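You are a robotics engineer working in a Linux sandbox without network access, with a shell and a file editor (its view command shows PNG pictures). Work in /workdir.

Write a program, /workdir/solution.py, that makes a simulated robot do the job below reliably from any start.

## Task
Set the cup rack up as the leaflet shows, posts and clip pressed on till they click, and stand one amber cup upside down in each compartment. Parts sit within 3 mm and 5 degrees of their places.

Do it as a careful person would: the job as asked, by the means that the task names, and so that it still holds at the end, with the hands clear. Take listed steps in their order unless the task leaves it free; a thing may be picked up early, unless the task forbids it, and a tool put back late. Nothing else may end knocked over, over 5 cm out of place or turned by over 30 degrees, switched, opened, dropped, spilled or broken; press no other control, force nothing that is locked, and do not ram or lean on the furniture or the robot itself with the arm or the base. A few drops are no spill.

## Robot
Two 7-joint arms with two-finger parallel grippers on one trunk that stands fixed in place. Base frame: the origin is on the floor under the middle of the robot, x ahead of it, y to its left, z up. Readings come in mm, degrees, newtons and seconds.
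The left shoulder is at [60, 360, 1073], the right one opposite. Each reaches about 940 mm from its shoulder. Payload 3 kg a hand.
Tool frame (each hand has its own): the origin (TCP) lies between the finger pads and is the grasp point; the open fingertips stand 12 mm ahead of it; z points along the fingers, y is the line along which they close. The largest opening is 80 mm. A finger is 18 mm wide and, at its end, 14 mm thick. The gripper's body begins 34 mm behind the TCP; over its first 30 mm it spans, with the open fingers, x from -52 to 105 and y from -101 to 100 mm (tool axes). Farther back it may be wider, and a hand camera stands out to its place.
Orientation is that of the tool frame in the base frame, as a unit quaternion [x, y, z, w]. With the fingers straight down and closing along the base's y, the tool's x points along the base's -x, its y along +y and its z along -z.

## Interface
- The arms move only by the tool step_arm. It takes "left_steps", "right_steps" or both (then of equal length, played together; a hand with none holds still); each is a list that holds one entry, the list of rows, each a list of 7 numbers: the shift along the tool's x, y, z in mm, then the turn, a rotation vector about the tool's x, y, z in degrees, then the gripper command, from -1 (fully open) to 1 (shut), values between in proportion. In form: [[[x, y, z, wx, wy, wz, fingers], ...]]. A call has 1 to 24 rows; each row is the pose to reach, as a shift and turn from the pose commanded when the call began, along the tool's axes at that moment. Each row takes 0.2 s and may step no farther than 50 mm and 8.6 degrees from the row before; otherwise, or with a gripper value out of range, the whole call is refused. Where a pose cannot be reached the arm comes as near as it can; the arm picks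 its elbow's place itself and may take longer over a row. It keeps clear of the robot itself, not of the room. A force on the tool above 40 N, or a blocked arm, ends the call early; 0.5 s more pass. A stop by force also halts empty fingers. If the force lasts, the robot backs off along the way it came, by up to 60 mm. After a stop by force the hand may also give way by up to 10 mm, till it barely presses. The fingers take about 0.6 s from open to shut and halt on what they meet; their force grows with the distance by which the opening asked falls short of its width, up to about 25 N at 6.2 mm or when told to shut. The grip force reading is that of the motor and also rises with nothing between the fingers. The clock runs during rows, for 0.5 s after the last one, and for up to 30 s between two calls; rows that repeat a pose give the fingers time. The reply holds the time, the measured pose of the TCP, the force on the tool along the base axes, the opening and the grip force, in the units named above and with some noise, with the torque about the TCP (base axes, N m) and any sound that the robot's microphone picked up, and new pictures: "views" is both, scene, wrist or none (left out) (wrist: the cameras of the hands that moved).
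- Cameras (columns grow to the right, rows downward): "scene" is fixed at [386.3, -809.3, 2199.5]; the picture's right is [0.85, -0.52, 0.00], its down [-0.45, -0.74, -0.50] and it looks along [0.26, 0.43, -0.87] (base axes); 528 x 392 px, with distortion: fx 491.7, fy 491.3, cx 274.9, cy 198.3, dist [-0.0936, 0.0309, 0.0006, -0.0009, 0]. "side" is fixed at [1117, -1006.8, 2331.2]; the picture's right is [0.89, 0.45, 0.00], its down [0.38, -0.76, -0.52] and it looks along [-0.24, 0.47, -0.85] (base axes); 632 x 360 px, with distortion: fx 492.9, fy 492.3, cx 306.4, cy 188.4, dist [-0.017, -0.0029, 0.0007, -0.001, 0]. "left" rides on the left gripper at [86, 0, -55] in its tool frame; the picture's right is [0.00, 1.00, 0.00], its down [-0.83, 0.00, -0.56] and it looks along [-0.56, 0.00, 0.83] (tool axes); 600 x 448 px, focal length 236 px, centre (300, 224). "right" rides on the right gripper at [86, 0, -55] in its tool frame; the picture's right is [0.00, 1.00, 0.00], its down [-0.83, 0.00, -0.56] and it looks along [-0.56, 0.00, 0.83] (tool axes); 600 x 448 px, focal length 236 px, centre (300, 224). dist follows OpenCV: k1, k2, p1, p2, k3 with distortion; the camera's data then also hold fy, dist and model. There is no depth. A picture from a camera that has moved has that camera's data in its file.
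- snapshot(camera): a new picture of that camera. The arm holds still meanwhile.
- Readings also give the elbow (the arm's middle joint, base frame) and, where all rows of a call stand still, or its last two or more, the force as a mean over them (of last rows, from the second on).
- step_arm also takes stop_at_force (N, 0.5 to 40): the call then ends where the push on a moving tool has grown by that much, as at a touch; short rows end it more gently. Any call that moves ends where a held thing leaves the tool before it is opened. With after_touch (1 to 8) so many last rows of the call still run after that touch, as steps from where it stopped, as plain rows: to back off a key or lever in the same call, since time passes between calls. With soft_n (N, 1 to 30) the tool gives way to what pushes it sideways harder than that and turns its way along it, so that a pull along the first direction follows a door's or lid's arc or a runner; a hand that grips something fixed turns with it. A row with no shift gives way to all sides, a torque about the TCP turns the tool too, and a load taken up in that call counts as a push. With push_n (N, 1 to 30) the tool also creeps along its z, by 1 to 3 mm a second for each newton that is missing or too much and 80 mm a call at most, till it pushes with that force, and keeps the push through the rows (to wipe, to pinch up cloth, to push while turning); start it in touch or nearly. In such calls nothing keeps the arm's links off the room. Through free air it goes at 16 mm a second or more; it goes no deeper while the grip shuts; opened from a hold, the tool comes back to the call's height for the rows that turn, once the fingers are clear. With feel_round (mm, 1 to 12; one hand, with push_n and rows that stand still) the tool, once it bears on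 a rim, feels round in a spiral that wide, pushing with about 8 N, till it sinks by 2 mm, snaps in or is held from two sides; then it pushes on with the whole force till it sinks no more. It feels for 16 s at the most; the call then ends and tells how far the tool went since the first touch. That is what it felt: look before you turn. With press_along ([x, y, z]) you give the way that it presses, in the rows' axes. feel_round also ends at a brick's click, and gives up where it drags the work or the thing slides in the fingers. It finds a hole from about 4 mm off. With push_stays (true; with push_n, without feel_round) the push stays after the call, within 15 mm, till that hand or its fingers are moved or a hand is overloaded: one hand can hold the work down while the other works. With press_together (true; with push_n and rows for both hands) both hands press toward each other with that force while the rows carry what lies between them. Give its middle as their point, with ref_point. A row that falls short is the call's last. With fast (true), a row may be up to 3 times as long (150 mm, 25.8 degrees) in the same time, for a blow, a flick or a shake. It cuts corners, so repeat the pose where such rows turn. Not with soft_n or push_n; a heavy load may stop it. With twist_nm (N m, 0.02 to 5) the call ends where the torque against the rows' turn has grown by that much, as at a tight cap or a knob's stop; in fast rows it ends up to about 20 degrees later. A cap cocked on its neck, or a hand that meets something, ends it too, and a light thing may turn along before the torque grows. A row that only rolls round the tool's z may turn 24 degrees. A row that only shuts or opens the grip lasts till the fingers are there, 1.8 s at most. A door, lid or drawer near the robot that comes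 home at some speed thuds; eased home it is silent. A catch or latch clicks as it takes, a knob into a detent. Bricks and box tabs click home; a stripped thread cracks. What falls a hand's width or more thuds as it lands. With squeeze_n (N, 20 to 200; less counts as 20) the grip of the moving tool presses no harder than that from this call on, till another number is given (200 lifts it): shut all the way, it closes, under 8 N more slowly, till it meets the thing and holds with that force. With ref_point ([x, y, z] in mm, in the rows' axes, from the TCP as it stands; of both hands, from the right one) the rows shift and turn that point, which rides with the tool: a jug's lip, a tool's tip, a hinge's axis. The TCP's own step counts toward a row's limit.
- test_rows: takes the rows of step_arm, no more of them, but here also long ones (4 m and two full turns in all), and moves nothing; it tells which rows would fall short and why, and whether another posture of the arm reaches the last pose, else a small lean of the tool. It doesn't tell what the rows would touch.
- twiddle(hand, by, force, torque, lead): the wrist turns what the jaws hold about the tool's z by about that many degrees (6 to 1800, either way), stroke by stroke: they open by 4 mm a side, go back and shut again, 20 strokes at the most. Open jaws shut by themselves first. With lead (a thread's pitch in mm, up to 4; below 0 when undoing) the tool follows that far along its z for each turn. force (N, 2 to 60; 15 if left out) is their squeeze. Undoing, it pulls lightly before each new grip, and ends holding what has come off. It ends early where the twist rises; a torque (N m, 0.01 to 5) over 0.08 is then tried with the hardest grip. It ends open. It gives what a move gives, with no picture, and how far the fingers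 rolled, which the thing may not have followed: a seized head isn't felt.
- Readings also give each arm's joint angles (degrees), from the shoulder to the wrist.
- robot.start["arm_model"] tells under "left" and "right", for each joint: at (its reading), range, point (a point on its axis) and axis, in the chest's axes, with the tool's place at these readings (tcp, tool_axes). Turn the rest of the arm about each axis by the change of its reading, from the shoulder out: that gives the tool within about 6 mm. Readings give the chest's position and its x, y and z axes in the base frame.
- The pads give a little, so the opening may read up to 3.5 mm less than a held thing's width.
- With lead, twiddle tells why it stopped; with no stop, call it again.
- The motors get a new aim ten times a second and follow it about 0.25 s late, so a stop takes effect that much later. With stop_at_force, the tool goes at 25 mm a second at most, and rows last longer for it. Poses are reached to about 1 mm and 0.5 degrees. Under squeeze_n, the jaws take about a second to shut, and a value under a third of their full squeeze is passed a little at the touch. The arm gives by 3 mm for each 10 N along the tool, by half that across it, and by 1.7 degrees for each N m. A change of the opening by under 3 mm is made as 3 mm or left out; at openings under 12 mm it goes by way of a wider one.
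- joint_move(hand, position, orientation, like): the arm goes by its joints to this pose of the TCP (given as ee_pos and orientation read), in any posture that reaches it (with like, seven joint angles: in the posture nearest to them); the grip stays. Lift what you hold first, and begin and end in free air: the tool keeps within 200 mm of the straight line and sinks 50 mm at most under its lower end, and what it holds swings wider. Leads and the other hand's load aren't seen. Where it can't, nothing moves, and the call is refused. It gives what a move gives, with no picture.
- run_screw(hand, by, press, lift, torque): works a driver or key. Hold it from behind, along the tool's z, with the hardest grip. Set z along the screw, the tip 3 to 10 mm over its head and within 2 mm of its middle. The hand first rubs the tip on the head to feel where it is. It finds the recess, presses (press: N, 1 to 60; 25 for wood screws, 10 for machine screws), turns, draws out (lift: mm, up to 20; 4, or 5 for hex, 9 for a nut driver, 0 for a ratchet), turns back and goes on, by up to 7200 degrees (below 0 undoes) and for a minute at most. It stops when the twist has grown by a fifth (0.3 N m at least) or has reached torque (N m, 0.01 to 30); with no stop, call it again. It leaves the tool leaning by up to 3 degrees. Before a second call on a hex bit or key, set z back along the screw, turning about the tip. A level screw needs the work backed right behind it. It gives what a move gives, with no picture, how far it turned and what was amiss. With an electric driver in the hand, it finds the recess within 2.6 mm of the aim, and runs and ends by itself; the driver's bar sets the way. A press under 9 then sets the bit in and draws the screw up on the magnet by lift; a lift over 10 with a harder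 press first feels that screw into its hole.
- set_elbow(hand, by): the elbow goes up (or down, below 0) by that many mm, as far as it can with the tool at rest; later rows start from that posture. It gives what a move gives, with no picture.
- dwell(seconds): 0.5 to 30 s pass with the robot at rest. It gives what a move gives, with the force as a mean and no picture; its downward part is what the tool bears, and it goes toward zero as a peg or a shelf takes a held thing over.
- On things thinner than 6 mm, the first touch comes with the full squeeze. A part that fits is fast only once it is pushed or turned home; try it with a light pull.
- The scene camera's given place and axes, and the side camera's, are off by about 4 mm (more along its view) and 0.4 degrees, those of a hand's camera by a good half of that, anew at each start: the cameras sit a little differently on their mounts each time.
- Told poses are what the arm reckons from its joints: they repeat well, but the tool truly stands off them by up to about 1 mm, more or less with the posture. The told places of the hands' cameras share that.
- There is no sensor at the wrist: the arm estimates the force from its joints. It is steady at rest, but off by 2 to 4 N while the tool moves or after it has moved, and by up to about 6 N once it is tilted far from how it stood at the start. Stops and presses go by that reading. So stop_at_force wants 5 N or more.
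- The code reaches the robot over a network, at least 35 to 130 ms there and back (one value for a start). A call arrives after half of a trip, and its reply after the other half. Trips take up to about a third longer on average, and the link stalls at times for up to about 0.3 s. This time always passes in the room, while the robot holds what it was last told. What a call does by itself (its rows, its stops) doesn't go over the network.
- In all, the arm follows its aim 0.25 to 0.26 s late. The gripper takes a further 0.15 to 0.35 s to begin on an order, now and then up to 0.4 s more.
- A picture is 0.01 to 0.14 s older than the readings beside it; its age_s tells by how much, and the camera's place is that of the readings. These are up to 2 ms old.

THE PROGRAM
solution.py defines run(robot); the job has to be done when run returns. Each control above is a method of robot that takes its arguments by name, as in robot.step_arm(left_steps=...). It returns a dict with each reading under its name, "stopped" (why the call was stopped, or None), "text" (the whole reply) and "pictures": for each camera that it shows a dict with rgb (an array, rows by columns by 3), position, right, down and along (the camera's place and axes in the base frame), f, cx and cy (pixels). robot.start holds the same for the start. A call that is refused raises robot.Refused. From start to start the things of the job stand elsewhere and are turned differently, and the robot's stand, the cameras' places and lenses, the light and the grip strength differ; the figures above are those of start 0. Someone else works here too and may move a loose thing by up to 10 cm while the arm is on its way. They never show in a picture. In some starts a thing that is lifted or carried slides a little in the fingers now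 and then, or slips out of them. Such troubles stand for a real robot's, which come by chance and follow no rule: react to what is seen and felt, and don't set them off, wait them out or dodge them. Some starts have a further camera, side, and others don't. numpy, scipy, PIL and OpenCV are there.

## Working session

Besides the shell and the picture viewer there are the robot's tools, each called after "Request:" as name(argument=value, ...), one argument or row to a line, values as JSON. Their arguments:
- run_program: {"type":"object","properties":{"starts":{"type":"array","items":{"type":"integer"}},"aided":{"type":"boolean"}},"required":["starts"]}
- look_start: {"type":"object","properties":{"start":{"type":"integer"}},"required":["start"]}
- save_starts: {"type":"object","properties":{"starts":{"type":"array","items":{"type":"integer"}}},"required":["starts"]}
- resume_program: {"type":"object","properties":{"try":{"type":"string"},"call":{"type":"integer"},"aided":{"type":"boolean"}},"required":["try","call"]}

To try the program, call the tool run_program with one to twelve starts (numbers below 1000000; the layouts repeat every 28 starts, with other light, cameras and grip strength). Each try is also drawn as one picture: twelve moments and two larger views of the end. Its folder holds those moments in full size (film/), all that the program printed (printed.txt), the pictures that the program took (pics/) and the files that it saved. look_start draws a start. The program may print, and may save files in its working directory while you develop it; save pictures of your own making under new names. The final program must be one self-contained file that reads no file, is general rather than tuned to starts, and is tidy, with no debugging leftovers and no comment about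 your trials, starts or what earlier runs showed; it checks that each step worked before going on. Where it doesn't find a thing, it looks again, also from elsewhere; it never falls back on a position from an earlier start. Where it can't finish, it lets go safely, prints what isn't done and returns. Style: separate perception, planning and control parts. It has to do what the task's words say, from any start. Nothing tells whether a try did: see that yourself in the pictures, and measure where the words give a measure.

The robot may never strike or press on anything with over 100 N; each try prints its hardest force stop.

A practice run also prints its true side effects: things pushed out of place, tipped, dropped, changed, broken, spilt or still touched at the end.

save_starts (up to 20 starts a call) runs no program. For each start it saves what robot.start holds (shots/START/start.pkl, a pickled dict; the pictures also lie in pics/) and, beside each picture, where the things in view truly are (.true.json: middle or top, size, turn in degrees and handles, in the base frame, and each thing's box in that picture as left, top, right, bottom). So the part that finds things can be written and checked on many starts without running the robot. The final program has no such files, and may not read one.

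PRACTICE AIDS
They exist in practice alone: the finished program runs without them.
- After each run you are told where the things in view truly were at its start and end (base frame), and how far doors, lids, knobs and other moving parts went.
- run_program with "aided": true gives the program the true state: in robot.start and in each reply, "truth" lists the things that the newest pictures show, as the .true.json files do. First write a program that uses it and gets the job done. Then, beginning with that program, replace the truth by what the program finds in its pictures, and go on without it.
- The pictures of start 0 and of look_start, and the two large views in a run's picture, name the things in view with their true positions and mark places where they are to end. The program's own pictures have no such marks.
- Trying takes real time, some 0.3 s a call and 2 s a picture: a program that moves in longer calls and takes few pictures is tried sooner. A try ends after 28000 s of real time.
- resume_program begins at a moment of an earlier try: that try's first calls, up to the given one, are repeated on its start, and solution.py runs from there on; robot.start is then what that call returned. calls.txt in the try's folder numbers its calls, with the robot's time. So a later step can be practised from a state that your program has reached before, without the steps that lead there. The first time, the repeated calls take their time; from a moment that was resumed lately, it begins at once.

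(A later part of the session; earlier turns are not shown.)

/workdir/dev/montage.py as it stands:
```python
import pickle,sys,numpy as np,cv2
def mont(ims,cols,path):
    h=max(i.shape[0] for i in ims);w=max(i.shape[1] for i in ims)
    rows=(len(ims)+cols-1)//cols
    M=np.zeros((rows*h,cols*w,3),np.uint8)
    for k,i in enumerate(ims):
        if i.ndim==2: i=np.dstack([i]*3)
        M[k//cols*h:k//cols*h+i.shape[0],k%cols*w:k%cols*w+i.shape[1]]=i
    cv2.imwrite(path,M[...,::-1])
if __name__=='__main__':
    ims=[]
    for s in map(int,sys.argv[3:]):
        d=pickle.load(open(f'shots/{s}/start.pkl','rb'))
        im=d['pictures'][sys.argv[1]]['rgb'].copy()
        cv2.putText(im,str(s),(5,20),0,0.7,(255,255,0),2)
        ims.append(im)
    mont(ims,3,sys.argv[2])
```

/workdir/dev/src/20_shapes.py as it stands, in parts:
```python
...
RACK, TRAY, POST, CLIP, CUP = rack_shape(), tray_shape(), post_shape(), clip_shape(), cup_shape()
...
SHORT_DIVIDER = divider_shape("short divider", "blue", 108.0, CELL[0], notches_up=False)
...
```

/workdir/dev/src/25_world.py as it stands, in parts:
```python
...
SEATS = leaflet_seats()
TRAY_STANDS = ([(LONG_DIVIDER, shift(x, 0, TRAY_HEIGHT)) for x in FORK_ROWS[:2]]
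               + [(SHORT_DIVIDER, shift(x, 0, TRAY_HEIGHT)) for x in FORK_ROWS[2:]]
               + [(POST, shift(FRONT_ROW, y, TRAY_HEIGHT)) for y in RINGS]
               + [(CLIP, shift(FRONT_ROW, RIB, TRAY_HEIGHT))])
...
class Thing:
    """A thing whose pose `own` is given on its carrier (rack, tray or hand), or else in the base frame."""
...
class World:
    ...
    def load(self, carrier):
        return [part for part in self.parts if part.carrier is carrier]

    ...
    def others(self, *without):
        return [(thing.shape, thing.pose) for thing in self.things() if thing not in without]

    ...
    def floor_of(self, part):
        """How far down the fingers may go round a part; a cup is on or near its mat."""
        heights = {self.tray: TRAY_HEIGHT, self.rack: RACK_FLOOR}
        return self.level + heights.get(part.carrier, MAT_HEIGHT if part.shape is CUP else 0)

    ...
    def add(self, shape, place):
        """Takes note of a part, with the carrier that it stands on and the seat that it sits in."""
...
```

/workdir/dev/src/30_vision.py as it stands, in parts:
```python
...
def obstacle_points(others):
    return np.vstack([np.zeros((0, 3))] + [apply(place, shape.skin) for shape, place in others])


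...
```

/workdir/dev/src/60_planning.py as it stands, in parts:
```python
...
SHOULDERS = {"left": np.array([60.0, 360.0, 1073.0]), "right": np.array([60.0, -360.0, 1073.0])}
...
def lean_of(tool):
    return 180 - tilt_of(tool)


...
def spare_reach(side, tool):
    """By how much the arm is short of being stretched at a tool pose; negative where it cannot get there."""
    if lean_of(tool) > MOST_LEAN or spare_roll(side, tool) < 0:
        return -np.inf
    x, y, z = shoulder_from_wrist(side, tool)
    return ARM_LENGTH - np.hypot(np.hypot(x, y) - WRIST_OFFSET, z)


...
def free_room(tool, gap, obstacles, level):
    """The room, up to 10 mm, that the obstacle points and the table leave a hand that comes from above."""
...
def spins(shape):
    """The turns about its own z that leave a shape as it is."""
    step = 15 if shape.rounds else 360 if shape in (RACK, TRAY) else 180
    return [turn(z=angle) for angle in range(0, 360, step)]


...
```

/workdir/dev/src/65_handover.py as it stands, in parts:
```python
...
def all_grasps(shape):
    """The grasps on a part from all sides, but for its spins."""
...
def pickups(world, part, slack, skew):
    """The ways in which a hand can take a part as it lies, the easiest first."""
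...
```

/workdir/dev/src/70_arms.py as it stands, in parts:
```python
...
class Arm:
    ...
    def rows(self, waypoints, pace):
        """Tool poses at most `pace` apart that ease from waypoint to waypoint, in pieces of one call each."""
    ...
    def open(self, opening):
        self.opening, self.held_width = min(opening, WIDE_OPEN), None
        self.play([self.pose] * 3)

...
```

```bash
cd /workdir/dev; cat src/70_arms.py src/80_skills.py
```

```text
# ======================================================================================
# Control: the arms
# ======================================================================================

MAX_ROWS = 24
EASY_POSTURE, MOST_TWISTS = [0, 20, 0, 100, 0, 60, 0], (100, 125, 150)


class Trouble(Exception):
    """A step did not go as planned."""


class Arm:
    """One arm with its hand and camera, and their newest readings. `pose` is that of the tool."""

    def __init__(self, arms, side):
        self.arms, self.side = arms, side
        self.mount, self.gains = np.eye(4), np.ones(3)
        self.read(arms.robot.start)
        self.opening, self.held_width = self.gap, None

    def read(self, reply):
        rotation = Rotation.from_quat(reply[f"{self.side}_orientation"]).as_matrix()
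        self.pose = pose(reply[f"{self.side}_ee_pos"], rotation)
        self.gap = reply[f"{self.side}_finger_gap"]
        self.force = np.array(reply[f"{self.side}_wrist_force"])
        self.wound = bool(np.any(np.abs(reply[f"{self.side}_joint angles"][0:6:2]) > MOST_TWISTS))

    @property
    def other(self):
        return self.arms[OTHER[self.side]]

    def play(self, path, **options):
        """Runs through up to MAX_ROWS tool poses. Returns why it stopped early, or None."""
        fingers = float(np.clip(1 - 2 * self.opening / WIDE_OPEN, -1, 1))
        rows = [[*as_step(inverse(self.pose) @ tool).tolist(), fingers] for tool in path]
        stopped = self.arms.call("step_arm", **{f"{self.side}_steps": [rows]}, **options)["stopped"]
        for arm in self.arms.values():
            if arm.held_width and (arm.gap < arm.held_width - 2 or arm is self and "left the tool" in (stopped or "")):
                arm.held_width = None
                raise Trouble(f"the load slipped in the {arm.side} hand")
        return stopped

    def rows(self, waypoints, pace):
        """Tool poses at most `pace` apart that ease from waypoint to waypoint, in pieces of one call each."""
        path = []
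        for first, second in zip([self.pose, *waypoints], waypoints):
            distance, angle = apart(first, second)
            ease_in = [] if path else [0.4]
            speeds = ease_in + [1.0] * int(np.ceil(max(distance / pace, angle / 7.5) - sum(ease_in) - 0.4)) + [0.4]
            path += [between(first, second, share) for share in np.cumsum(speeds) / sum(speeds)]
        return np.array_split(np.array(path), -(-len(path) // MAX_ROWS))

    def move(self, *waypoints, pace=30.0, **options):
        """Goes straight from waypoint to waypoint, expecting nothing in the way."""
        for piece in self.rows(waypoints, pace):
            stopped = self.play(piece, **options)
            distance, angle = apart(self.pose, piece[-1])
            if stopped or distance > 15 or angle > 5:
                raise Trouble(stopped or f"the {self.side} arm fell short")

    def rise(self, height, **options):
        self.move(shift(z=height) @ self.pose, **options)

    def feel(self, *waypoints, force=8.0, pace=5.0):
        """Goes slowly through the waypoints till it touches. Returns how far above the last one it ends."""
        for piece in self.rows(waypoints, pace):
            if self.play(piece, stop_at_force=force):
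                break
        return self.pose[2, 3] - waypoints[-1][2, 3]

    def change_posture(self, tool):
        self.arms.call("joint_move", hand=self.side, position=tool[:3, 3].tolist(), like=EASY_POSTURE,
                       orientation=Rotation.from_matrix(tool[:3, :3]).as_quat().tolist())

    def open(self, opening):
        self.opening, self.held_width = min(opening, WIDE_OPEN), None
        self.play([self.pose] * 3)

    def grip(self, width):
        self.open(0.0)
        if not max(width - 4, 1.5) < self.gap < width + 3:
            raise Trouble(f"the fingers shut to {self.gap:.0f} mm instead of {width:.0f} mm")
        self.held_width = self.gap

    def look(self):
        picture = self.arms.robot.snapshot(camera=self.side)["pictures"][self.side]
        hands = {arm.side: (arm.pose, arm.gap) for arm in self.arms.values()}
        return View(picture, self.side, hands, self.mount, self.gains)


class Arms(dict):
    """Both arms by their sides, and the number of clicks heard so far."""

    def __init__(self, robot):
        self.robot, self.clicks = robot, 0
        super().__init__({side: Arm(self, side) for side in SHOULDERS})

    def from_above(self):
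        return sorted(self.values(), key=lambda arm: -arm.pose[2, 3])

    def call(self, control, **arguments):
        try:
            reply = getattr(self.robot, control)(**arguments)
        except self.robot.Refused as refusal:
            raise Trouble(str(refusal)) from refusal
        for arm in self.values():
            arm.read(reply)
        self.clicks += any(sound in str(reply.get("heard")) for sound in ("snap", "click"))
        return reply


# ======================================================================================
# Control: skills
# ======================================================================================

LOOKOUTS = {name: np.array([790.0, y, TABLE_HEIGHT + 30])
            for name, y in (("left", 200), ("middle", -100), ("right", -400))}
SWINGS = ((-30, 30), (-10, 45), (-45, 10))
PROBES = ((0, 0), (0, 0), (1.3, 0), (-1.3, 0), (0, 1.3), (0, -1.3), (0, 0))
SAFE_HEIGHT = 165.0
RACK_FAR_DEPTH = 845.0


class Worker:
    """The robot at the table, with what it knows of the things there."""

    def __init__(self, robot):
        self.arms, self.world = Arms(robot), World()
        self.setbacks, self.taken_at = 0, None

    @property
    def holder(self):
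        return next((arm for arm in self.arms.values() if self.world.load(arm)), None)

    # Moving about

    def route(self, arm, goal):
        load = self.world.load(arm)
        moving = [hand_corners(max(arm.gap, arm.opening))] + [apply(part.own, part.shape.skin[::4]) for part in load]
        obstacles = obstacle_points(self.world.others(*load))
        return plan_route(arm.side, arm.pose, goal, np.vstack(moving), obstacles, self.world.level)

    def park(self, arm):
        arm.move(*self.route(arm, parked(arm.side)), pace=40)

    def clear_way(self, arm, route):
        """Parks the other hand if it is in the way of a route."""
        if not arms_clear(arm.side, stations(arm.pose, route, 50), arm.other.pose):
            if arm.other.held_width:
                raise Trouble("the arms are in each other's way")
            self.park(arm.other)

    def unwind(self, arm):
        """Brings an arm whose joints near their ends back to an easy posture, high over the table."""
        high = shift(670, 280 * OUTWARD[arm.side], 1060) @ pointing(0)
        self.park(arm.other)
        with suppress(Trouble):
            arm.move(*self.route(arm, high))
        if arm.pose[2, 3] > self.world.level + 240:
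            arm.change_posture(high)

    def go(self, arm, goal):
        """Takes a hand to a pose over everything on the table."""
        if arm.wound and not self.holder:
            with suppress(Trouble):
                self.unwind(arm)
        route = self.route(arm, goal)
        self.clear_way(arm, route)
        arm.move(*route, pace=24 if arm.held_width else 40)

    def look_from(self, arm, tool):
        self.stand_by(arm, tool)
        return arm.look()

    def stand_by(self, arm, tool):
        """Takes a hand to a pose with its fingers, if they are empty, out of its camera's way."""
        opening = arm.opening if arm.held_width else WIDE_OPEN
        if max(apart(arm.pose, tool)) > 3 or opening != arm.opening:
            arm.opening = opening
            self.go(arm, tool)

    # Finding things

    def overviews(self, arm, near):
        tools = plan_overviews(arm.side, near, self.world.level, SWINGS[self.setbacks % len(SWINGS)])
        if not tools:
            raise Trouble(f"the {arm.side} hand gets no view")
        return [self.look_from(arm, tool) for tool in tools]

    def calibrate(self, arm, near):
        """Finds the rack with one hand's camera, and from it that camera's errors."""
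        views = self.overviews(arm, near)
        mount, gains = shift_of_mount(views) @ arm.mount, white_gains(views[0], self.world.level)
        for view in views:
            view.correct(mount, gains)
        rack, fit = find_level_thing(views, alone(RACK), self.world.level)
        if not confirmed(views, RACK, rack, fit, ()):
            raise Trouble("the rack is not in sight")
        error, rack = calibrate_mount(views, upright(*rack[:3, 3], yaw_of(rack)))
        arm.mount, arm.gains = error @ mount, gains
        return rack

    def survey(self):
        """Finds the rack, the cups, and the tray with the parts in its stands."""
        world, left, right = self.world, self.arms["left"], self.arms["right"]
        world.rack, world.parts = None, []
        rack = self.calibrate(right, LOOKOUTS["middle"])
        cup_views = self.overviews(right, LOOKOUTS["right"])
        again = self.calibrate(left, rack[:3, 3] + 30 * UP)
        world.level, world.rack = (rack[2, 3] + again[2, 3]) / 2, Thing(RACK, again)
        views = self.overviews(left, LOOKOUTS["left"])
        tray, fit = find_level_thing(views, alone(TRAY) + TRAY_STANDS, world.level, world.others())
        if not confirmed(views, TRAY, tray, fit, world.others()):
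            raise Trouble("the tray is not in sight")
        world.tray = Thing(TRAY, tray)
        world.parts += [Thing(shape, own, world.tray) for shape, own in TRAY_STANDS]
        find_standing_parts(world, cup_views, CUP)

    def review_carrier(self, arm, carrier):
        views = self.overviews(arm, carrier.pose[:3, 3] + 30 * UP)
        if not find_carrier(self.world, views, carrier):
            raise Trouble(f"the {carrier.shape.name} is not in sight")
        return views

    def review(self, closely):
        """Looks over the table anew; with a part in the hand, only at the rack.

        With `closely`, a missing part counts as found only after both hands have looked at it from near.
        """
        world, left, right = self.world, self.arms["left"], self.arms["right"]
        if self.holder:
            self.review_carrier(self.holder, world.rack)
            return
        all_views = []
        for arm, carrier in ((right, world.rack), (left, world.tray), (right, None)):
            views = self.review_carrier(arm, carrier) if carrier else self.overviews(arm, LOOKOUTS["right"])
            forget_missing(world, views)
            for shape in [] if closely else world.missing():
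                find_standing_parts(world, views, shape)
            all_views += views
        for shape in world.missing():
            while shape in world.missing() and self.seek(shape, all_views):
                pass

    def seek(self, shape, views):
        """Looks closely with both hands where the views hint at a part that lies about. Returns whether it is found."""
        world = self.world
        for hint in StraySearch(views, shape, world.level, world.others()).hints():
            near = shape.middle_at(hint)
            close = [self.look_from(arm, tool) for arm in self.arms.values()
                     for tool in plan_close_views(arm.side, near, world.level, SWINGS[self.setbacks % len(SWINGS)])]
            align_views(world, close, near)
            place = StraySearch(close, shape, world.level, world.others()).find(hint)
            if place is not None:
                world.add(shape, place)
                return True
        return False

    def back_off(self):
        """After a setback: raises the hands, with the fingers off everything but a part that they still hold."""
        self.setbacks += 1
        for arm in self.arms.values():
            load = self.world.load(arm)
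            if load:
                arm.open(0.0)
            if load and arm.gap > 1.5:
                arm.held_width = arm.gap
            elif not arm.opening:
                self.world.parts = [part for part in self.world.parts if part not in load]
                arm.open(arm.gap + 12)
        for arm in self.arms.from_above():
            height = self.world.level + SAFE_HEIGHT - arm.pose[2, 3]
            if height > 5:
                self.clear_way(arm, [shift(z=height) @ arm.pose])
                arm.rise(height, pace=12)

    def withdraw(self):
        self.back_off()
        for arm in self.arms.from_above():
            if not arm.held_width:
                self.park(arm)

    # Taking

    def lower_fingers(self, arm, tool, further=0.0):
        if arm.feel(backed_off(tool, 28), backed_off(tool, -further)) > further + 3:
            raise Trouble("the fingers met something on their way down")

    def take(self, transfer):
        """Shuts the fingers on a thing, after a last look from just above it."""
        arm, thing = self.arms[transfer.side], transfer.thing
        grasp = inverse(thing.pose) @ transfer.take
        arm.opening = transfer.grasp.opening
        self.clear_way(arm, [shift(z=80) @ transfer.take, shift(z=80) @ transfer.leave, transfer.leave])
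        self.go(arm, backed_off(transfer.take, 50))
        if not track_before_taking(self.world, [arm.look()], thing):
            raise Trouble(f"the {thing.shape.name} is not where it was")
        self.lower_fingers(arm, thing.pose @ grasp, further=overreach(thing))
        arm.grip(transfer.grasp.width)
        self.taken_at = arm.pose if tilt_of(thing.pose) < 6 else None
        return arm

    def drag(self, arm, carrier, goal):
        """Slides the rack or the tray, which the hand has taken, over the table."""
        arm.move(goal @ inverse(self.world.levelled(carrier)) @ arm.pose, pace=8)
        carrier.put(goal)
        self.release(arm)
        if not track_carrier(self.world, [arm.look()], carrier):
            raise Trouble(f"the {carrier.shape.name} did not follow the hand")

    def push(self, carrier, target):
        plan = plan_push(self.world, carrier, target)
        if not plan:
            raise Trouble(f"there is no room to push the {carrier.shape.name}")
        arm, planned_for = self.arms[plan[0]], carrier.pose
        self.clear_way(arm, [*plan[1:], shift(z=90) @ plan[-1]])
        if not track_carrier(self.world, [self.look_from(arm, shift(z=70) @ plan[1])], carrier):
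            raise Trouble(f"the {carrier.shape.name} is not where it was")
        before, touch, after = (shift(*(carrier.pose - planned_for)[:2, 3]) @ tool for tool in plan[1:])
        self.lower_fingers(arm, before)
        arm.feel(after, force=25)
        carrier.put(shift(*(arm.pose - touch)[:2, 3]) @ carrier.pose)
        back = before @ inverse(touch) @ arm.pose
        arm.move(back, shift(z=90) @ back, pace=15)
        if not track_carrier(self.world, [arm.look()], carrier):
            raise Trouble(f"the {carrier.shape.name} did not follow the hand")

    def fetch(self, seats):
        """Picks up a part for one of some like seats. The rack is pushed off where it leaves the hand no room."""
        world, shape = self.world, seats[0].shape
        transfer = plan_fetch(world, seats)
        if not transfer and any(map(world.beside_rack, world.loose(shape))):
            self.push(world.rack, np.array([RACK_FAR_DEPTH, *world.rack.pose[1:3, 3]]))
            transfer = plan_fetch(world, seats)
        if not transfer:
            raise Trouble(f"no {shape.name} is in sight and within reach")
        part = transfer.thing
        try:
            arm = self.take(transfer)
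        except Trouble:
            world.parts.remove(part)
            raise
        part.put_in_hand(arm.pose @ turn(*transfer.grasp.skew) @ inverse(arm.pose) @ part.pose, arm)
        arm.rise(25, pace=6)

    def hand_over(self, handover):
        """Passes the held part to the other hand, unless a look shows that it lies otherwise than planned."""
        giver, taker = self.holder, self.holder.other
        part, = self.world.load(giver)
        taker.opening = handover.grasp.opening
        self.park(taker)
        self.go(giver, handover.give)
        taker.move(*self.route(taker, handover.take @ shift(z=-150)), handover.take @ shift(z=-60))
        planned_for = part.pose
        try:
            if not track_passed(self.world, [giver.look(), taker.look()], part):
                raise Trouble(f"the {part.shape.name} is not seen in the hand")
            if apart(part.pose, planned_for)[1] < 12:
                tool = part.pose @ handover.grasp.tool
                if taker.feel(tool @ shift(z=-35), tool) > 3:
                    raise Trouble("the fingers met something on their way to the other hand")
                taker.grip(handover.grasp.width)
                part.put_in_hand(part.pose, taker)
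                self.taken_at = None
        finally:
            free = part.carrier.other
            free.open(max(free.opening, free.gap + 12))
            free.move(free.pose @ shift(z=-40), free.pose @ shift(z=-130), pace=15)
            self.park(free)

    def release(self, arm):
        arm.open(arm.gap + 11)
        arm.move(backed_off(arm.pose, 60), pace=15)

    def put_down(self):
        """Sets the held part down where its hand took it, or else on a free spot."""
        arm = self.holder
        part, = self.world.load(arm)
        tool = plan_laying_down(self.world, arm.side, part) if self.taken_at is None else self.taken_at
        self.go(arm, shift(z=40) @ tool)
        arm.feel(shift(z=-4) @ tool)
        self.world.parts.remove(part)
        self.release(arm)

    # Seating

    def both_views(self, arm):
        views = [arm.look(), arm.other.look()]
        if not track_together(self.world, *views, self.world.rack):
            raise Trouble("the rack is not where it was")
        return views

    def insert(self, arm, part, seat):
        """Lines the held part up over its seat, as both cameras see it, and lowers it in, if need be a little aside."""
        overrun, slack, misses = 4.0, seat.depth / 2 if part.shape in PUSH_FITS else 3.5, 0
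        for _ in PROBES:
            if not track_held(self.world, self.both_views(arm), part):
                self.put_down()
                raise Trouble(f"the {part.shape.name} is not seen in the hand")
            goal = self.world.goal(seat) @ shift(*PROBES[misses])
            tool = nearest_like(part.shape, goal, part.pose) @ inverse(part.own)
            entry = shift(z=seat.depth) @ tool
            distance, angle = apart(arm.pose, shift(z=10) @ entry)
            if distance > 5 or angle > 3:
                arm.move(shift(z=20) @ entry, shift(z=10) @ entry, pace=6)
            elif arm.feel(shift(z=14) @ entry, entry, shift(z=-overrun) @ tool) < overrun + slack:
                return
            else:
                arm.rise(entry[2, 3] + 10 - arm.pose[2, 3], pace=6)
                misses += 1
        raise Trouble(f"the {part.shape.name} does not go in")

    def press(self, arm, clicks):
        """Presses straight down, harder and harder, till a new click is heard, and eases off again."""
        start, ordered = arm.pose[2, 3], 0.0
        while self.arms.clicks == clicks and arm.force[2] < 31 and start - arm.pose[2, 3] < 10 and ordered < 30:
            step = 6.0 if arm.force[2] < 12 else 2.5
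            if arm.play([shift(z=-step * share) @ arm.pose for share in (0.3, 0.6, 1, 1)]):
                return
            ordered += step
        if ordered:
            arm.play([shift(z=ordered - (start - arm.pose[2, 3])) @ arm.pose] * 3)

    def press_home(self, part):
        """Presses with the fingertips on a part that sits in its place but has not clicked."""
        plan = plan_press(self.world, part)
        if not plan:
            raise Trouble(f"there is no room to press the {part.shape.name}")
        arm, touch = self.arms[plan[0]], inverse(part.pose) @ plan[1]
        arm.opening, clicks = 0.0, self.arms.clicks
        self.go(arm, shift(z=45) @ part.pose @ touch)
        if not track_carrier(self.world, [arm.look()], self.world.rack):
            raise Trouble("the rack is not where it was")
        arm.feel(shift(z=15) @ part.pose @ touch, shift(z=-6) @ part.pose @ touch)
        self.press(arm, clicks)
        arm.rise(60, pace=15)
        part.clicked = self.arms.clicks > clicks
        if not part.clicked:
            raise Trouble("none was heard")

    def let_go(self, arm, part, seat):
        """Leaves a part in its seat. Returns whether it is seen afterwards."""
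        part.put(nearest_like(part.shape, self.world.goal(seat), part.pose), self.world.rack, seat)
        self.release(arm)
        return track_seated(self.world, self.both_views(arm), part)

    def centre(self, arm, cup, grasp):
        """Takes a cup again and moves it to the middle of its compartment."""
        way = (self.world.goal(cup.seat) - cup.pose)[:2, 3]
        self.lower_fingers(arm, cup.pose @ grasp)
        arm.grip(cup.shape.width)
        arm.feel(shift(z=3) @ arm.pose, shift(*way, 3) @ arm.pose, shift(*way, -1) @ arm.pose, pace=2)

    def fill(self, seat, tool):
        """Brings the held part to its seat and checks that it sits there."""
        world, arm, watcher = self.world, self.holder, self.holder.other
        part, = world.load(arm)
        self.go(arm, shift(z=seat.depth + 10) @ tool)
        self.stand_by(watcher, plan_watch(world, watcher.side, watcher.pose, arm.pose, arm.gap, part.shape, part.pose))
        clicks = self.arms.clicks
        self.insert(arm, part, seat)
        if part.shape in PUSH_FITS:
            self.press(arm, clicks)
        part.clicked = part.shape in PUSH_FITS and self.arms.clicks > clicks
        grasp = inverse(part.own)
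        seen = self.let_go(arm, part, seat)
        if seen and part.shape is CUP and seat.holds(part.own, slack=3) and not seat.holds(part.own, slack=-0.5):
            self.centre(arm, part, grasp)
            seen = self.let_go(arm, part, seat)
        if part.clicked:
            part.own = seat.place
        elif not (seen and seat.holds(part.own)):
            part.seat = None
            raise Trouble(f"the {part.shape.name} does not sit right")

    def inspect(self):
        """Checks from both sides that the cups still stand in the middles of their compartments."""
        world = self.world
        doubtful = [part for part in world.load(world.rack) if part.shape is CUP and part.seat]
        for arm in self.arms.values():
            if doubtful:
                views = self.review_carrier(arm, world.rack)
                doubtful = [cup for cup in doubtful
                            if not (track_resting(world, views, cup) and cup.seat.holds(cup.own, slack=0.6))]
        for cup in doubtful:
            cup.seat = None
```

```bash
cd /workdir/dev; cat src/90_job.py src/25_world.py; cat lib.py | head -30; cat build.sh
```

```text
# ======================================================================================
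# The job
# ======================================================================================

RACK_WORKPLACE = (695.0, -122.0)
TRAY_WORK_DEPTH = 720.0
MOST_SETBACKS, MOST_TRIES = 6, 20


class Job:
    """Works through the leaflet, choosing each step from what is known of the table at that time."""

    def __init__(self, robot):
        self.worker = Worker(robot)
        self.world = self.worker.world
        self.tries, self.setbacks = Counter(), Counter()
        self.homes, self.inspected = {}, False

    def worth_trying(self, words):
        return self.tries[words] < MOST_TRIES and self.setbacks[words] < MOST_SETBACKS

    def inspect(self):
        self.worker.inspect()
        self.inspected = not self.world.open_seats()

    def draw_near(self, transfer, goal):
        home = self.world.levelled(transfer.thing)
        if self.worker.holder:
            self.worker.park(self.worker.holder)
        arm = self.worker.take(transfer)
        self.homes.setdefault(transfer.thing, home)
        self.worker.drag(arm, transfer.thing, goal)

    def slide_back(self, carrier):
        home = pose(self.homes[carrier][:3, 3], self.world.levelled(carrier)[:3, :3])
        transfer = carrier.shape is TRAY and plan_drag(self.world, carrier, home)
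        if transfer:
            self.worker.drag(self.worker.take(transfer), carrier, home)
        else:
            self.worker.push(carrier, home[:3, 3])

    def drawing_near(self, carrier):
        """The step, if one is needed, that slides the rack or the tray to where the hands reach all of it."""
        place = self.world.levelled(carrier)
        if carrier.shape is RACK:
            goal = upright(*RACK_WORKPLACE, self.world.level)
        else:
            goal = place @ shift(min(0, TRAY_WORK_DEPTH - place[0, 3]) / place[0, 0])
        distance, angle = apart(place, goal)
        if (distance > 10 or angle > 4) and (transfer := plan_drag(self.world, carrier, goal)):
            yield f"drawing the {carrier.shape.name} near", partial(self.draw_near, transfer, goal)

    def sliding_back(self, carrier):
        if carrier in self.homes and apart(carrier.pose, self.homes[carrier])[0] > 22:
            yield f"sliding the {carrier.shape.name} back", partial(self.slide_back, carrier)

    def handling(self, arm, due):
        """The steps for a part that is in a hand."""
        worker, world = self.worker, self.world
        part, = world.load(arm)
        seats = [seat for seat in due if seat.shape is part.shape and not world.blocked(seat)]
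        for seat in seats:
            if (tool := plan_delivery(world, arm.side, part, part.own, world.goal(seat))) is not None:
                yield seat.name, partial(worker.fill, seat, tool)
        yield from self.drawing_near(world.rack)
        useful = useful_grasps(world, part, [world.goal(seat) for seat in seats])
        held = Grasp(inverse(part.own), arm.gap)
        for margin, twice in ((FAIR_MARGIN, False), (LEAST_MARGIN, True)):
            if handover := plan_handover(world, part, arm.side, held, useful, margin, twice):
                yield seats[0].name, partial(worker.hand_over, handover)
        yield "putting the held part down", worker.put_down

    def steps(self):
        """The steps that are due, the most urgent first, as (words, action)."""
        worker, world = self.worker, self.world
        if not world.tray:
            yield "finding the rack and the tray", worker.survey
            return
        seats = world.open_seats()
        due = [seat for seat in seats if seat.shape is seats[0].shape and self.worth_trying(seat.name)]
        if worker.holder:
            yield from self.handling(worker.holder, due)
            return
        for part in world.parts:
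            if part.seat and part.shape in PUSH_FITS and not part.clicked:
                yield f"the click of the {part.seat.name}", partial(worker.press_home, part)
        if due:
            yield from self.drawing_near(world.rack)
        yield from (self.drawing_near if due and due[0].shape in DIVIDERS else self.sliding_back)(world.tray)
        if due:
            yield due[0].name, partial(worker.fetch, due)
        if not seats and not self.inspected:
            yield "the last check of the cups", self.inspect
        yield from self.sliding_back(world.rack)

    def attempt(self, words, action):
        self.tries[words] += 1
        try:
            action()
        except Trouble as trouble:
            print(f"{words}: {trouble}")
            self.setbacks[words] += 1
            return False
        return True

    def recover(self, words):
        self.worker.back_off()
        if self.world.tray:
            self.worker.review(closely=self.setbacks[words] in (3, 5))

    def work(self):
        while step := next((step for step in self.steps() if self.worth_trying(step[0])), None):
            if not self.attempt(*step):
                any(self.attempt("looking again", partial(self.recover, step[0])) for _ in SWINGS)
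        any(self.attempt("withdrawing the hands", self.worker.withdraw) for _ in range(MOST_SETBACKS))
        left = dict.fromkeys([words for words, _ in self.steps()] + [seat.name for seat in self.world.open_seats()])
        print("Not done: " + "; ".join(left) if left else "The rack is set up and filled.")


def run(robot):
    Job(robot).work()
# ======================================================================================
# What is known of the table
# ======================================================================================

TABLE_HEIGHT = 740.0
WORK_AREA = ((560.0, 1040.0), (-700.0, 500.0))


@dataclass(eq=False)
class Seat:
    """A place in the rack, given in the rack's frame."""
    name: str
    shape: Shape
    place: np.ndarray

    @property
    def depth(self):
        return RACK_HEIGHT - self.place[2, 3]

    def holds(self, own, slack=0.0):
        """Whether a part with this pose in the rack sits here. Slots and sockets guide dividers and posts."""
        error = inverse(nearest_like(self.shape, self.place, own)) @ own
        play = 2.2 if self.shape in (CUP, CLIP) else 4.0
        return np.hypot(*error[:2, 3]) < play + slack and abs(error[2, 3]) < 4 + slack and tilt_of(error) < 4 + slack


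def leaflet_seats():
    """The places in the order of the leaflet's steps."""
    depths, sides = {1: "far", 0: "middle", -1: "near"}, {1: "left", 0: "middle", -1: "right"}
    seats = [Seat(f"{depths[i]} long divider", LONG_DIVIDER, upright(i * CELL[0] / 2, 0, RACK_FLOOR))
             for i in (1, -1)]
    seats += [Seat(f"{sides[j]} short divider", SHORT_DIVIDER, upright(0, j * CELL[1] / 2, RACK_FLOOR, 90))
              for j in (-1, 1)]
    seats += [Seat(f"{depths[i]} {sides[j]} post", POST, upright(i * SOCKET[0], j * SOCKET[1], RACK_HEIGHT - POST_PEG))
              for i, j in ((1, -1), (1, 1), (-1, 1), (-1, -1))]
    seats.append(Seat("clip", CLIP, upright(RACK_WALL / 2 - RACK_HALF[0], 0, RACK_HEIGHT - CLIP_LEGS)))
    seats += [Seat(f"{depths[i]} {sides[j]} cup", CUP, upright(i * (CELL[0] + 0.4), j * (CELL[1] + 0.4), RACK_FLOOR))
              for i in (1, 0, -1) for j in (1, 0, -1)]
    return seats


def nearest_like(shape, goal, place):
    """Of the poses in which a shape looks as it does at the goal, the one nearest to a place."""
    spin = yaw_of(inverse(goal) @ place)
    return goal @ turn(z=spin if shape.rounds else 180 * round(spin / 180))


SEATS = leaflet_seats()
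TRAY_STANDS = ([(LONG_DIVIDER, shift(x, 0, TRAY_HEIGHT)) for x in FORK_ROWS[:2]]
               + [(SHORT_DIVIDER, shift(x, 0, TRAY_HEIGHT)) for x in FORK_ROWS[2:]]
               + [(POST, shift(FRONT_ROW, y, TRAY_HEIGHT)) for y in RINGS]
               + [(CLIP, shift(FRONT_ROW, RIB, TRAY_HEIGHT))])


@dataclass(eq=False)
class Thing:
    """A thing whose pose `own` is given on its carrier (rack, tray or hand), or else in the base frame."""
    shape: Shape
    own: np.ndarray
    carrier: object = None
    seat: Seat = None
    clicked: bool = False

    @property
    def pose(self):
        return self.own if self.carrier is None else self.carrier.pose @ self.own

    @property
    def middle(self):
        return self.shape.middle_at(self.pose)

    def put(self, place, carrier=None, seat=None):
        self.own = place if carrier is None else inverse(carrier.pose) @ place
        self.carrier, self.seat = carrier, seat

    def put_in_hand(self, place, hand):
        """The fingers bring what they shut on to their middle."""
        self.put(place, hand)
        self.own = shift(y=-self.shape.middle_at(self.own)[1]) @ self.own


@dataclass
class World:
    level: float = TABLE_HEIGHT
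    rack: Thing = None
    tray: Thing = None
    parts: list = field(default_factory=list)

    def things(self):
        return [thing for thing in (self.rack, self.tray, *self.parts) if thing]

    def load(self, carrier):
        return [part for part in self.parts if part.carrier is carrier]

    def members(self, carrier, without=()):
        return alone(carrier.shape) + [(part.shape, part.own) for part in self.load(carrier) if part not in without]

    def others(self, *without):
        return [(thing.shape, thing.pose) for thing in self.things() if thing not in without]

    def loose(self, shape):
        return [part for part in self.parts if part.shape is shape and not part.seat]

    def open_seats(self):
        return [seat for seat in SEATS if not any(part.seat is seat for part in self.parts)]

    def missing(self):
        """The shapes of which fewer parts are known than the rack takes."""
        return list(Counter(seat.shape for seat in SEATS) - Counter(part.shape for part in self.parts))

    def goal(self, seat):
        return self.rack.pose @ seat.place

    def blocked(self, seat):
        """Whether a loose part lies in or over a seat."""
        loose = [part for part in self.load(self.rack) if not part.seat]
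        skins = [apply(inverse(seat.place) @ part.own, part.shape.skin) for part in loose]
        return any(clearance(seat.shape.solids, skin * [1, 1, 0] + 20 * UP) < 0 for skin in skins)

    def beside_rack(self, part):
        """Whether a part lies outside the rack, so close to it that the walls can be in a hand's way."""
        x, y, _ = apply(inverse(self.rack.pose), part.middle)
        return part.carrier is not self.rack and x < RACK_HALF[0] and abs(y) < RACK_HALF[1] + 105

    def busy_sides(self):
        return {part.carrier.side for part in self.parts if part.carrier not in (None, self.rack, self.tray)}

    def floor_of(self, part):
        """How far down the fingers may go round a part; a cup is on or near its mat."""
        heights = {self.tray: TRAY_HEIGHT, self.rack: RACK_FLOOR}
        return self.level + heights.get(part.carrier, MAT_HEIGHT if part.shape is CUP else 0)

    def levelled(self, carrier):
        return upright(*carrier.pose[:2, 3], self.level, yaw_of(carrier.pose))

    def free_stands(self, shape):
        """The stands in the tray that no known part is in."""
        taken = [part.own for part in self.load(self.tray) if part.shape is shape]
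        return [own for kind, own in TRAY_STANDS if kind is shape and all(apart(own, other)[0] > 20 for other in taken)]

    def carrier_under(self, point):
        return next((carrier for carrier, half in ((self.rack, RACK_HALF), (self.tray, TRAY_HALF))
                     if np.all(np.abs(apply(inverse(carrier.pose), point)[:2]) < half)), None)

    def add(self, shape, place):
        """Takes note of a part, with the carrier that it stands on and the seat that it sits in."""
        part = Thing(shape, place)
        part.put(place, self.carrier_under(part.middle))
        if part.carrier is self.rack:
            part.seat = next((seat for seat in self.open_seats() if seat.shape is shape and seat.holds(part.own)), None)
        self.parts.append(part)


import glob,sys,pickle,json,time
for f in sorted(glob.glob('/workdir/dev/src/*.py')): exec(compile(open(f).read(),f,'exec'))
from montage import mont
def shot(s,side):
    d=pickle.load(open(f'/workdir/shots/{s}/start.pkl','rb'))
    hands={h:(pose(d[h+'_ee_pos'],Rotation.from_quat(d[h+'_orientation']).as_matrix()),d[h+'_finger_gap']) for h in('left','right')}
    return View(d['pictures'][side],side,hands)
def truth(s): return json.load(open(f'/workdir/shots/{s}/pics/000_scene.true.json'))['things']
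def draw(view,items,sc=2,crop=None,others=(),label=None):
    im=cv2.resize(view.raw,None,fx=sc,fy=sc,interpolation=cv2.INTER_CUBIC)
    cols=[(0,255,255),(255,0,255),(255,255,0),(0,255,0)]
    for k,(sh,pl) in enumerate(items):
        eye=apply(inverse(pl),view.eye);o=sh.outline(eye);o=o[~hidden_by(sh.solids,eye,o[:,:3],-0.25-0.012*sh.width)]
        P=apply(pl,o[:,:3])
        if sh.name!='pads': P=P[view.sees(P,others)]
        for u in (view.project(P)+.5)*sc-.5: cv2.circle(im,(int(u[0]*16),int(u[1]*16)),12,cols[k%4],-1,cv2.LINE_AA,4)
    if crop is not None:
        c=view.project(np.array(crop[0],float))*sc;w,h=crop[1:]
        im=cv2.getRectSubPix(im,(w,h),(float(round(c[0])),float(round(c[1]))))
    im=im[::-1,::-1].copy()
    if label: cv2.putText(im,str(label),(3,14),0,0.5,(255,255,0),1)
    return im
np.set_printoptions(precision=2,suppress=True,linewidth=170)
def oldview(path,gap=80):
    p=json.load(open(path[:-4]+'.json'));p['rgb']=cv2.imread(path)[...,::-1].copy();side=path.split('_')[-1][:-4]
    v0=shot(0,side);rel=inverse(v0.tool)@v0.told
    cam=pose(p['position'],Rotation.from_matrix(np.array([p[k] for k in('right','down','along')]).T).as_matrix())
    return View(p,side,{side:(cam@inverse(rel),gap)})
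def resid(sg,x,reach=3):
    rise,pk,sl=sg.profiles(x,reach)
#!/bin/bash
cd /workdir/dev; cat src/*.py "$@" > ../solution.py; python3 -m py_compile ../solution.py && rm -rf ../__pycache__
```

```bash
cd /workdir/dev; cat > t11.py <<'E'
from lib import *
rk,tr,pl=pickle.load(open('/tmp/c24.pkl','rb'))
W=World(level=740.3);W.rack=Thing(RACK,rk);W.tray=Thing(TRAY,tr)
W.parts=[Thing(s.shape,s.place,W.rack,s) for s in SEATS[:3]]+[Thing(s,o,W.tray) for s,o in TRAY_STANDS[4:]]
sh=SHORT_DIVIDER;W.add(sh,pl);p=W.parts[-1]
print(pl, p.carrier and p.carrier.shape.name, sh.height, sh.width)
for a in [(9,(c,0,0)) for c in(16,-16,24,-24)]+[(15,(c,0,0)) for c in(16,-16,24,-24)]:
    o=pickups(W,p,*a);print(a,len(o),[(x.side,round(lean_of(x.take)),x.grasp.width) for x in o[:4]])
obst=obstacle_points(W.others());rows=[]
for g in all_grasps(sh):
    for s in spins(sh):
        t=pl@s@g.tool
        if lean_of(t)<50:
            rows.append((round(free_room(t,g.width+7,obst,W.floor_of(p)),1),round(max(spare_reach(sd,t) for sd in SHOULDERS),0),g.width,round(lean_of(t)),t[:3,3].round()))
for r in sorted(rows,key=lambda r:-r[0])[:12]: print(r)
E
OMP_NUM_THREADS=1 python3 t11.py
```

```text
[[  0.42  -0.06   0.9  764.75]
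 [ -0.03  -1.    -0.06 122.44]
 [  0.91   0.    -0.43 768.09]
 [  0.     0.     0.     1.  ]] tray 44.0 4.0
(9, (16, 0, 0)) 3 [('left', 9, 44.0), ('left', 9, 44.0), ('left', 9, 44.0)]
(9, (-16, 0, 0)) 7 [('left', 9, 44.0), ('left', 17, 44.0), ('left', 9, 44.0), ('left', 17, 44.0)]
(9, (24, 0, 0)) 8 [('left', 1, 44.0), ('left', 1, 44.0), ('left', 1, 44.0), ('left', 1, 44.0)]
(9, (-24, 0, 0)) 19 [('left', 1, 44.0), ('left', 1, 44.0), ('left', 1, 44.0), ('left', 1, 44.0)]
(15, (16, 0, 0)) 3 [('left', 9, 44.0), ('left', 9, 44.0), ('left', 9, 44.0)]
(15, (-16, 0, 0)) 3 [('left', 9, 44.0), ('left', 9, 44.0), ('left', 9, 44.0)]
(15, (24, 0, 0)) 16 [('left', 1, 44.0), ('left', 1, 44.0), ('left', 1, 44.0), ('left', 1, 44.0)]
(15, (-24, 0, 0)) 46 [('left', 1, 44.0), ('left', 1, 44.0), ('left', 1, 44.0), ('left', 1, 44.0)]
(np.float64(-6.3), np.float64(-77.0), 44.0, 25, array([785.,  51., 770.]))
(np.float64(-6.3), np.float64(-112.0), 44.0, 25, array([785.,  51., 770.]))
(np.float64(-6.3), np.float64(-84.0), 44.0, 25, array([784.,  27., 770.]))
(np.float64(-6.3), np.float64(-100.0), 44.0, 25, array([784.,  27., 770.]))
(np.float64(-6.4), np.float64(-43.0), 44.0, 25, array([796., 215., 770.]))
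(np.float64(-6.4), np.float64(-203.0), 44.0, 25, array([796., 215., 770.]))
(np.float64(-6.4), np.float64(-46.0), 44.0, 25, array([794., 191., 770.]))
(np.float64(-6.4), np.float64(-189.0), 44.0, 25, array([794., 191., 770.]))
(np.float64(-6.4), np.float64(-49.0), 44.0, 25, array([793., 168., 770.]))
(np.float64(-6.4), np.float64(-175.0), 44.0, 25, array([793., 168., 770.]))
(np.float64(-6.4), np.float64(-53.0), 44.0, 25, array([791., 144., 770.]))
(np.float64(-6.4), np.float64(-162.0), 44.0, 25, array([791., 144., 770.]))
```

```bash
cd /workdir/dev; cat src/45_tracking.py; cat drop.py; cat devlog.py
```

```text
# ======================================================================================
# Perception: keeping what is known up to date
# ======================================================================================

LEAST_SUPPORT = 0.17


def confirmed(views, shape, place, fit, others, least_colour=0.4):
    """Whether both the edges and the colour of a shape are seen where a fit has put it."""
    share, seen = colour_share(views, shape, place, others)
    return fit.support > LEAST_SUPPORT and seen > 0.1 and share > least_colour


def sight_carrier(world, views, carrier, least_colour):
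    """Where the views show the rack or the tray, close to its known place; None if it is not there."""
    others = world.others(carrier, *world.load(carrier))
    guess = upright(*carrier.pose[:2, 3], world.level, yaw_of(carrier.pose))
    place, fit = fit_pose(views, world.members(carrier), guess, ON_LEVEL, (9, 9, 0, 0, 0, 3), others)
    return place if confirmed(views, carrier.shape, place, fit, world.others(carrier), least_colour) else None


def track_carrier(world, views, carrier, least_colour=0.4):
    place = sight_carrier(world, views, carrier, least_colour)
    if place is not None:
        carrier.put(place)
    return place is not None


def find_carrier(world, views, carrier):
    """Looks for the rack or the tray all over the work area."""
    others = world.others(carrier, *world.load(carrier))
    place, fit = find_level_thing(views, world.members(carrier), world.level, others, carrier.pose)
    found = confirmed(views, carrier.shape, place, fit, others + placed_at(place, world.members(carrier)[1:]))
    if found:
        carrier.put(place)
    return found


def track_together(world, main, second, carrier):
    """Tracks a carrier in the main view, and moves the second view so that the two agree on it."""
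    first, again = (sight_carrier(world, [view], carrier, 0.1) for view in (main, second))
    if first is None or again is None or apart(first, again)[0] > 7:
        return False
    carrier.put(first)
    second.displace(first @ inverse(again))
    return True


def align_views(world, views, near):
    """Moves the views so that they agree on the rack or the tray, whichever is nearer to a point."""
    carrier = min((world.rack, world.tray), key=lambda thing: np.linalg.norm(thing.middle - near))
    for view in views:
        seen = sight_carrier(world, [view], carrier, 0.1)
        if seen is not None and apart(seen, carrier.pose)[0] < 7:
            view.displace(carrier.pose @ inverse(seen))


def likeliest(results):
    """The best (pose, fit) of some (likelihood, pose, fit)."""
    return max(results, key=lambda result: result[0] * result[2].support)[1:]


def refit_lengthwise(views, shape, place, fit, others):
    """A divider's long edges fit as well where it is shifted along itself, so such shifts are tried, too."""
    results = [(1.0, place, fit)]
    for guess in (place @ shift(y=y) for y in range(-80, 81, 20)):
        found = fit_pose(views, alone(shape), guess, (1, 8, 8, 5, 0.5, 0.5), (0, 11, 16, 9, 0, 0), others)
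        results.append((0.82 * min(1, found[1].edges / max(fit.edges, 1)), *found))
    return likeliest(results)


def track_part(world, views, part, searches, pivot=None, lengthwise=False):
    """Updates a part's pose by the best of some searches (likelihood, spread, spans). Returns whether it is seen."""
    others = world.others(part)
    place, fit = likeliest([(likelihood, *fit_pose(views, alone(part.shape), part.pose, spread, spans, others, pivot))
                            for likelihood, spread, spans in searches])
    if lengthwise:
        place, fit = refit_lengthwise(views, part.shape, place, fit, others)
    seen = confirmed(views, part.shape, place, fit, others)
    if seen:
        part.put(place, part.carrier, part.seat)
    return seen


def track_resting(world, views, part):
    """A part at rest can have been shifted on the level."""
    spread, pivot = (2, 2, 0.5, 0.05, 0.05, 1), upright(*part.middle, yaw_of(part.pose))
    searches = [(1.0, spread, (5, 5, 0, 0, 0, 0)), (0.85, spread, (10, 14, 0, 0, 0, 0))]
    return track_part(world, views, part, searches, pivot)


def track_seated(world, views, part):
    return track_part(world, views, part, [(1.0, (3, 3, 1, 0.05, 0.05, 0.5), (5, 5, 0, 0, 0, 0)),
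                                           (0.8, (3, 3, 3, 2, 2, 2), (8, 12, 10, 0, 0, 0))])


def track_held(world, views, part):
    """Between the pads, a part can slide along them and turn about their closing line."""
    slid, turned = (1.5, 0.8, 4, 0.1, 0.05, 0.1), (4, 1, 4, 1, 5, 1)
    searches = [(1.0, slid, (3, 1.5, 3, 0, 0, 0)), (0.95, slid, (14, 0, 14, 0, 0, 0)),
                (0.8 if part.shape.glossy else 0.92, turned, (3, 1.5, 3, 0, 4, 0)),
                (0.8, turned, (14, 0, 14, 0, 14, 0))]
    seen = track_part(world, views, part, searches, part.carrier.pose, lengthwise=part.shape in DIVIDERS)
    return seen and clearance(part.shape.solids, inverse(part.own)[None, :3, 3]) < 12


def track_passed(world, views, part):
    """A part that was picked up as it lay may also be the other way round."""
    others = world.others(part)
    place, fit = fit_free(views, part.shape, part.pose, others)
    seen = confirmed(views, part.shape, place, fit, others)
    if seen:
        part.put(nearest_like(part.shape, place, part.pose), part.carrier)
    return seen


def track_before_taking(world, views, thing):
    """Updates a thing and what carries it. Returns whether it is still there."""
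    if thing.shape in (RACK, TRAY):
        return track_carrier(world, views, thing, least_colour=0.72)
    if thing.carrier:
        track_carrier(world, views, thing.carrier)
    return track_resting(world, views, thing)


def forget_missing(world, views):
    """Drops the loose parts whose places the views show well, but without them."""
    for part in list(world.parts):
        close = min(np.linalg.norm(view.eye - part.pose[:3, 3]) for view in views) < 430
        if close and not part.seat and colour_share(views, part.shape, part.pose, world.others(part))[1] > 0.4:
            if not track_resting(world, views, part):
                world.parts.remove(part)


def find_standing_parts(world, views, shape):
    """Adds the parts of a shape that stand in the views and are not known yet. The tray's colour passes for a cup's."""
    if shape is CUP:
        for place in find_standing_cups(views, world.level, world.others()):
            if world.carrier_under(place[:3, 3]) is not world.tray:
                world.add(CUP, place)
        return
    for own in world.free_stands(shape):
        part = Thing(shape, own, world.tray)
        if track_resting(world, views, part):
            world.add(shape, part.pose)




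# ---- development: deliberate drops ----
import zlib as _zl
_dr={'n':0,'at':None}
_fetch=Worker.fetch
def _fe(self,seats):
    _fetch(self,seats)
    if 'rng' not in _dr:
        r=_dr['rng']=np.random.default_rng(_zl.crc32(np.asarray(self.arms.robot.start['pictures']['left']['rgb']).tobytes()))
        _dr['which']={*([int(r.integers(0,4))] if r.random()<.7 else []),int(r.integers(4,9)),*map(int,r.choice(range(9,18),2,replace=False))}
    k=SEATS.index(seats[0])
    if k in _dr['which']:
        _dr['which'].discard(k);_dr['at']=_dr['rng'].uniform(*((40,220) if k<9 else (150,330)));dbg('DROP planned',seats[0].name,_dr['at'])
Worker.fetch=_fe;_fe.__code__=_fe.__code__.replace(co_name='wrapped')
_call2=Arms.call
def _c2(self,control,**kw):
    for side,arm in self.items():
        rows=kw.get(side+'_steps')
        if rows and arm.held_width and _dr['at'] is not None and 'stop_at_force' not in kw:
            rows=rows[0];run_=np.cumsum(np.linalg.norm(np.diff([[0,0,0]]+[r[:3] for r in rows],axis=0),axis=1));k=int(np.searchsorted(run_,_dr['at']))
            k=min(k,len(rows)-1);_dr['at']=None;g=1-(arm.gap+10)/40
            new=[list(rows[min(i,len(rows)-1,k+2)]) for i in range(min(k+7,24))]
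            for r in new[k:k+3]: r[6]=g
            kw[side+'_steps']=[new];dbg('DROP now')
    return _call2(self,control,**kw)
Arms.call=_c2;_c2.__code__=_c2.__code__.replace(co_name='wrapped')


# ---- development logging ----
import pickle as _pk, time as _tm, sys as _sys, os as _os, traceback as _tb
np.set_printoptions(precision=1,suppress=True,linewidth=200)
_st={'n':0,'t0':_tm.time()}
def dbg(*a):
    with open('log.txt','a') as f: print(*[round(float(x),2) if isinstance(x,(float,np.floating)) else x for x in a],file=f)
def _where():
    f=_sys._getframe(2);n=[]
    while f and f.f_code.co_name!='run':
        if f.f_code.co_name not in('play','move','<listcomp>','wrapped','fill','look_from'): n.append(f.f_code.co_name)
        f=f.f_back
    return '/'.join(n[:2][::-1])
_call=Arms.call
def _c(self,control,**kw):
    r=_call(self,control,**kw);_st['n']+=1;_st['text']=r.get('text')
    side='left' if 'left_steps' in kw or kw.get('hand')=='left' else 'right';a=self[side]
    dbg(f"#{_st['n']} t{r['time']:.0f} w{_tm.time()-_st['t0']:.0f} {_where()} {side[0].upper()}",a.pose[:3,3],'g',a.gap,'F',a.force,'j',*[int(x) for x in r[side+'_joint angles'][:3]],'HEARD '+r['heard'] if r.get('heard') else '',(r['stopped'] or '')[15:130].split(';')[0],*[l for l in r['text'].split('\n') if 'out of reach' in l])
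    return r
Arms.call=_c
def _l(self):
    r=self.arms.robot.snapshot(camera=self.side)
    v=View(r["pictures"][self.side],self.side,{a.side:(a.pose,a.gap) for a in self.arms.values()},self.mount,self.gains)
    _st['n']+=1;v.n=_st['n'];v.truth=r.get('truth')
    _os.makedirs('views',exist_ok=True)
    w=_st.get('world');tag=lambda c: None if c is None else getattr(c,'side',None) or c.shape.name
    _pk.dump(dict(raw=cv2.imencode('.png',v.raw)[1],told=v.told,f=v.focal,side=v.side,hands=v.hands,mount=self.mount,gains=self.gains,truth=r.get('truth'),level=w.level,
        things=[(t.shape.name,t.pose) for t in w.things()],tags=[(tag(t.carrier),t.seat and t.seat.name) for t in w.things()]),open(f"views/{_st['n']:03d}.pkl",'wb'))
    dbg(f"#{_st['n']} look {self.side[0].upper()} {_where()}")
    return v
Arm.look=_l
_winit=World.__init__
def _wi(self,*a,**k): _winit(self,*a,**k);_st.setdefault('world',self)
World.__init__=_wi
def _after(name,show):
    f=globals().get(name)
    if f is None: return
    def wrapped(*a,**k):
        t=_tm.process_time();r=f(*a,**k);_st['cpu']=_tm.process_time()-t;show(r,*a,**k);return r
    globals()[name]=wrapped
_after('confirmed',lambda r,views,shape,place,fit,others,*a:dbg('   ','ok' if r else 'NO',shape.name,place[:3,3],round(yaw_of(place),1),'d',fit.unknowns,'s',fit.support,fit.edges,'c',*colour_share(views,shape,place,others)))
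_after('plan_transfer',lambda r,*a,**k:dbg('   plan',*((r.side,'cost',r.cost,'lean',180-tilt_of(r.leave),'roll',roll_of(r.side,r.take),roll_of(r.side,r.leave),'spare',spare_reach(r.side,r.take),spare_reach(r.side,r.leave)) if r else ['none']),'cpu',_st['cpu']))
_after('calibrate_mount',lambda r,*a:dbg('   mount',as_step(r[0]),as_step(r[1])))
_after('shift_of_mount',lambda r,*a:dbg('   mount0',as_step(r)))
def _ti(self,*a): Exception.__init__(self,*a);dbg('TROUBLE',*a);(('short' in a[0]) or a[0][0]!='t' or 'row' in a[0]) and dbg('TEXT',repr(_st.get('text')))
Trouble.__init__=_ti
_fill=Worker.fill
def _f(self,seat,*a): dbg('==',seat.name);return _fill(self,seat,*a)
Worker.fill=_f;_f.__code__=_f.__code__.replace(co_name='fill')
_holds=Seat.holds
def _h(self,own,slack=0.0):
    r=_holds(self,own,slack);e=as_step(inverse(nearest_like(self.shape,self.place,own))@own)
    if np.linalg.norm(e[:3])<25: dbg('    sits' if r else '    OFF',self.name,(own-self.place)[:3,3],e[3:])
    return r
Seat.holds=_h
_att=Job.attempt
def _a(self,words,action):
    if not words.endswith(('cup','post','divider','clip')): dbg('==',words)
    return _att(self,words,action)
Job.attempt=_a
_run=run
def run(robot):
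    try: _run(robot)
    except Exception: dbg(_tb.format_exc());raise
    finally: print('calls',_st['n'],'wall',round(_tm.time()-_st['t0']))
_gs=StraySearch.guesses
def _g(self,*a):
    r=_gs(self,*a);dbg('   guesses',self.shape.name,[getattr(v,'n',0) for v in self.views],*[f'{apply(g,self.shape.height/2*UP)} t{tilt_of(g):.0f}' for g in r[:2]]);return r
StraySearch.guesses=_g
_fd=StraySearch.find
def _fi(self,*a):
    r=_fd(self,*a);m=r is not None and apply(r,self.shape.height/2*UP)
    dbg('   FOUND',self.shape.name,[v.n for v in self.views],*(['none'] if r is None else [m,f't{tilt_of(r):.0f}','true',*{str((t['centre'],t['tilt'])) for v in self.views for t in v.truth or [] if np.linalg.norm(t['centre']-m)<30}]));return r
StraySearch.find=_fi
_after('plan_rescue',lambda r,*a:dbg('   rescue',*((r.side,r.take[:3,3],'lean',lean_of(r.take),'w',r.grasp.width,r.grasp.slack,r.grasp.skew) if r else ['none']),'cpu',_st['cpu']))
```

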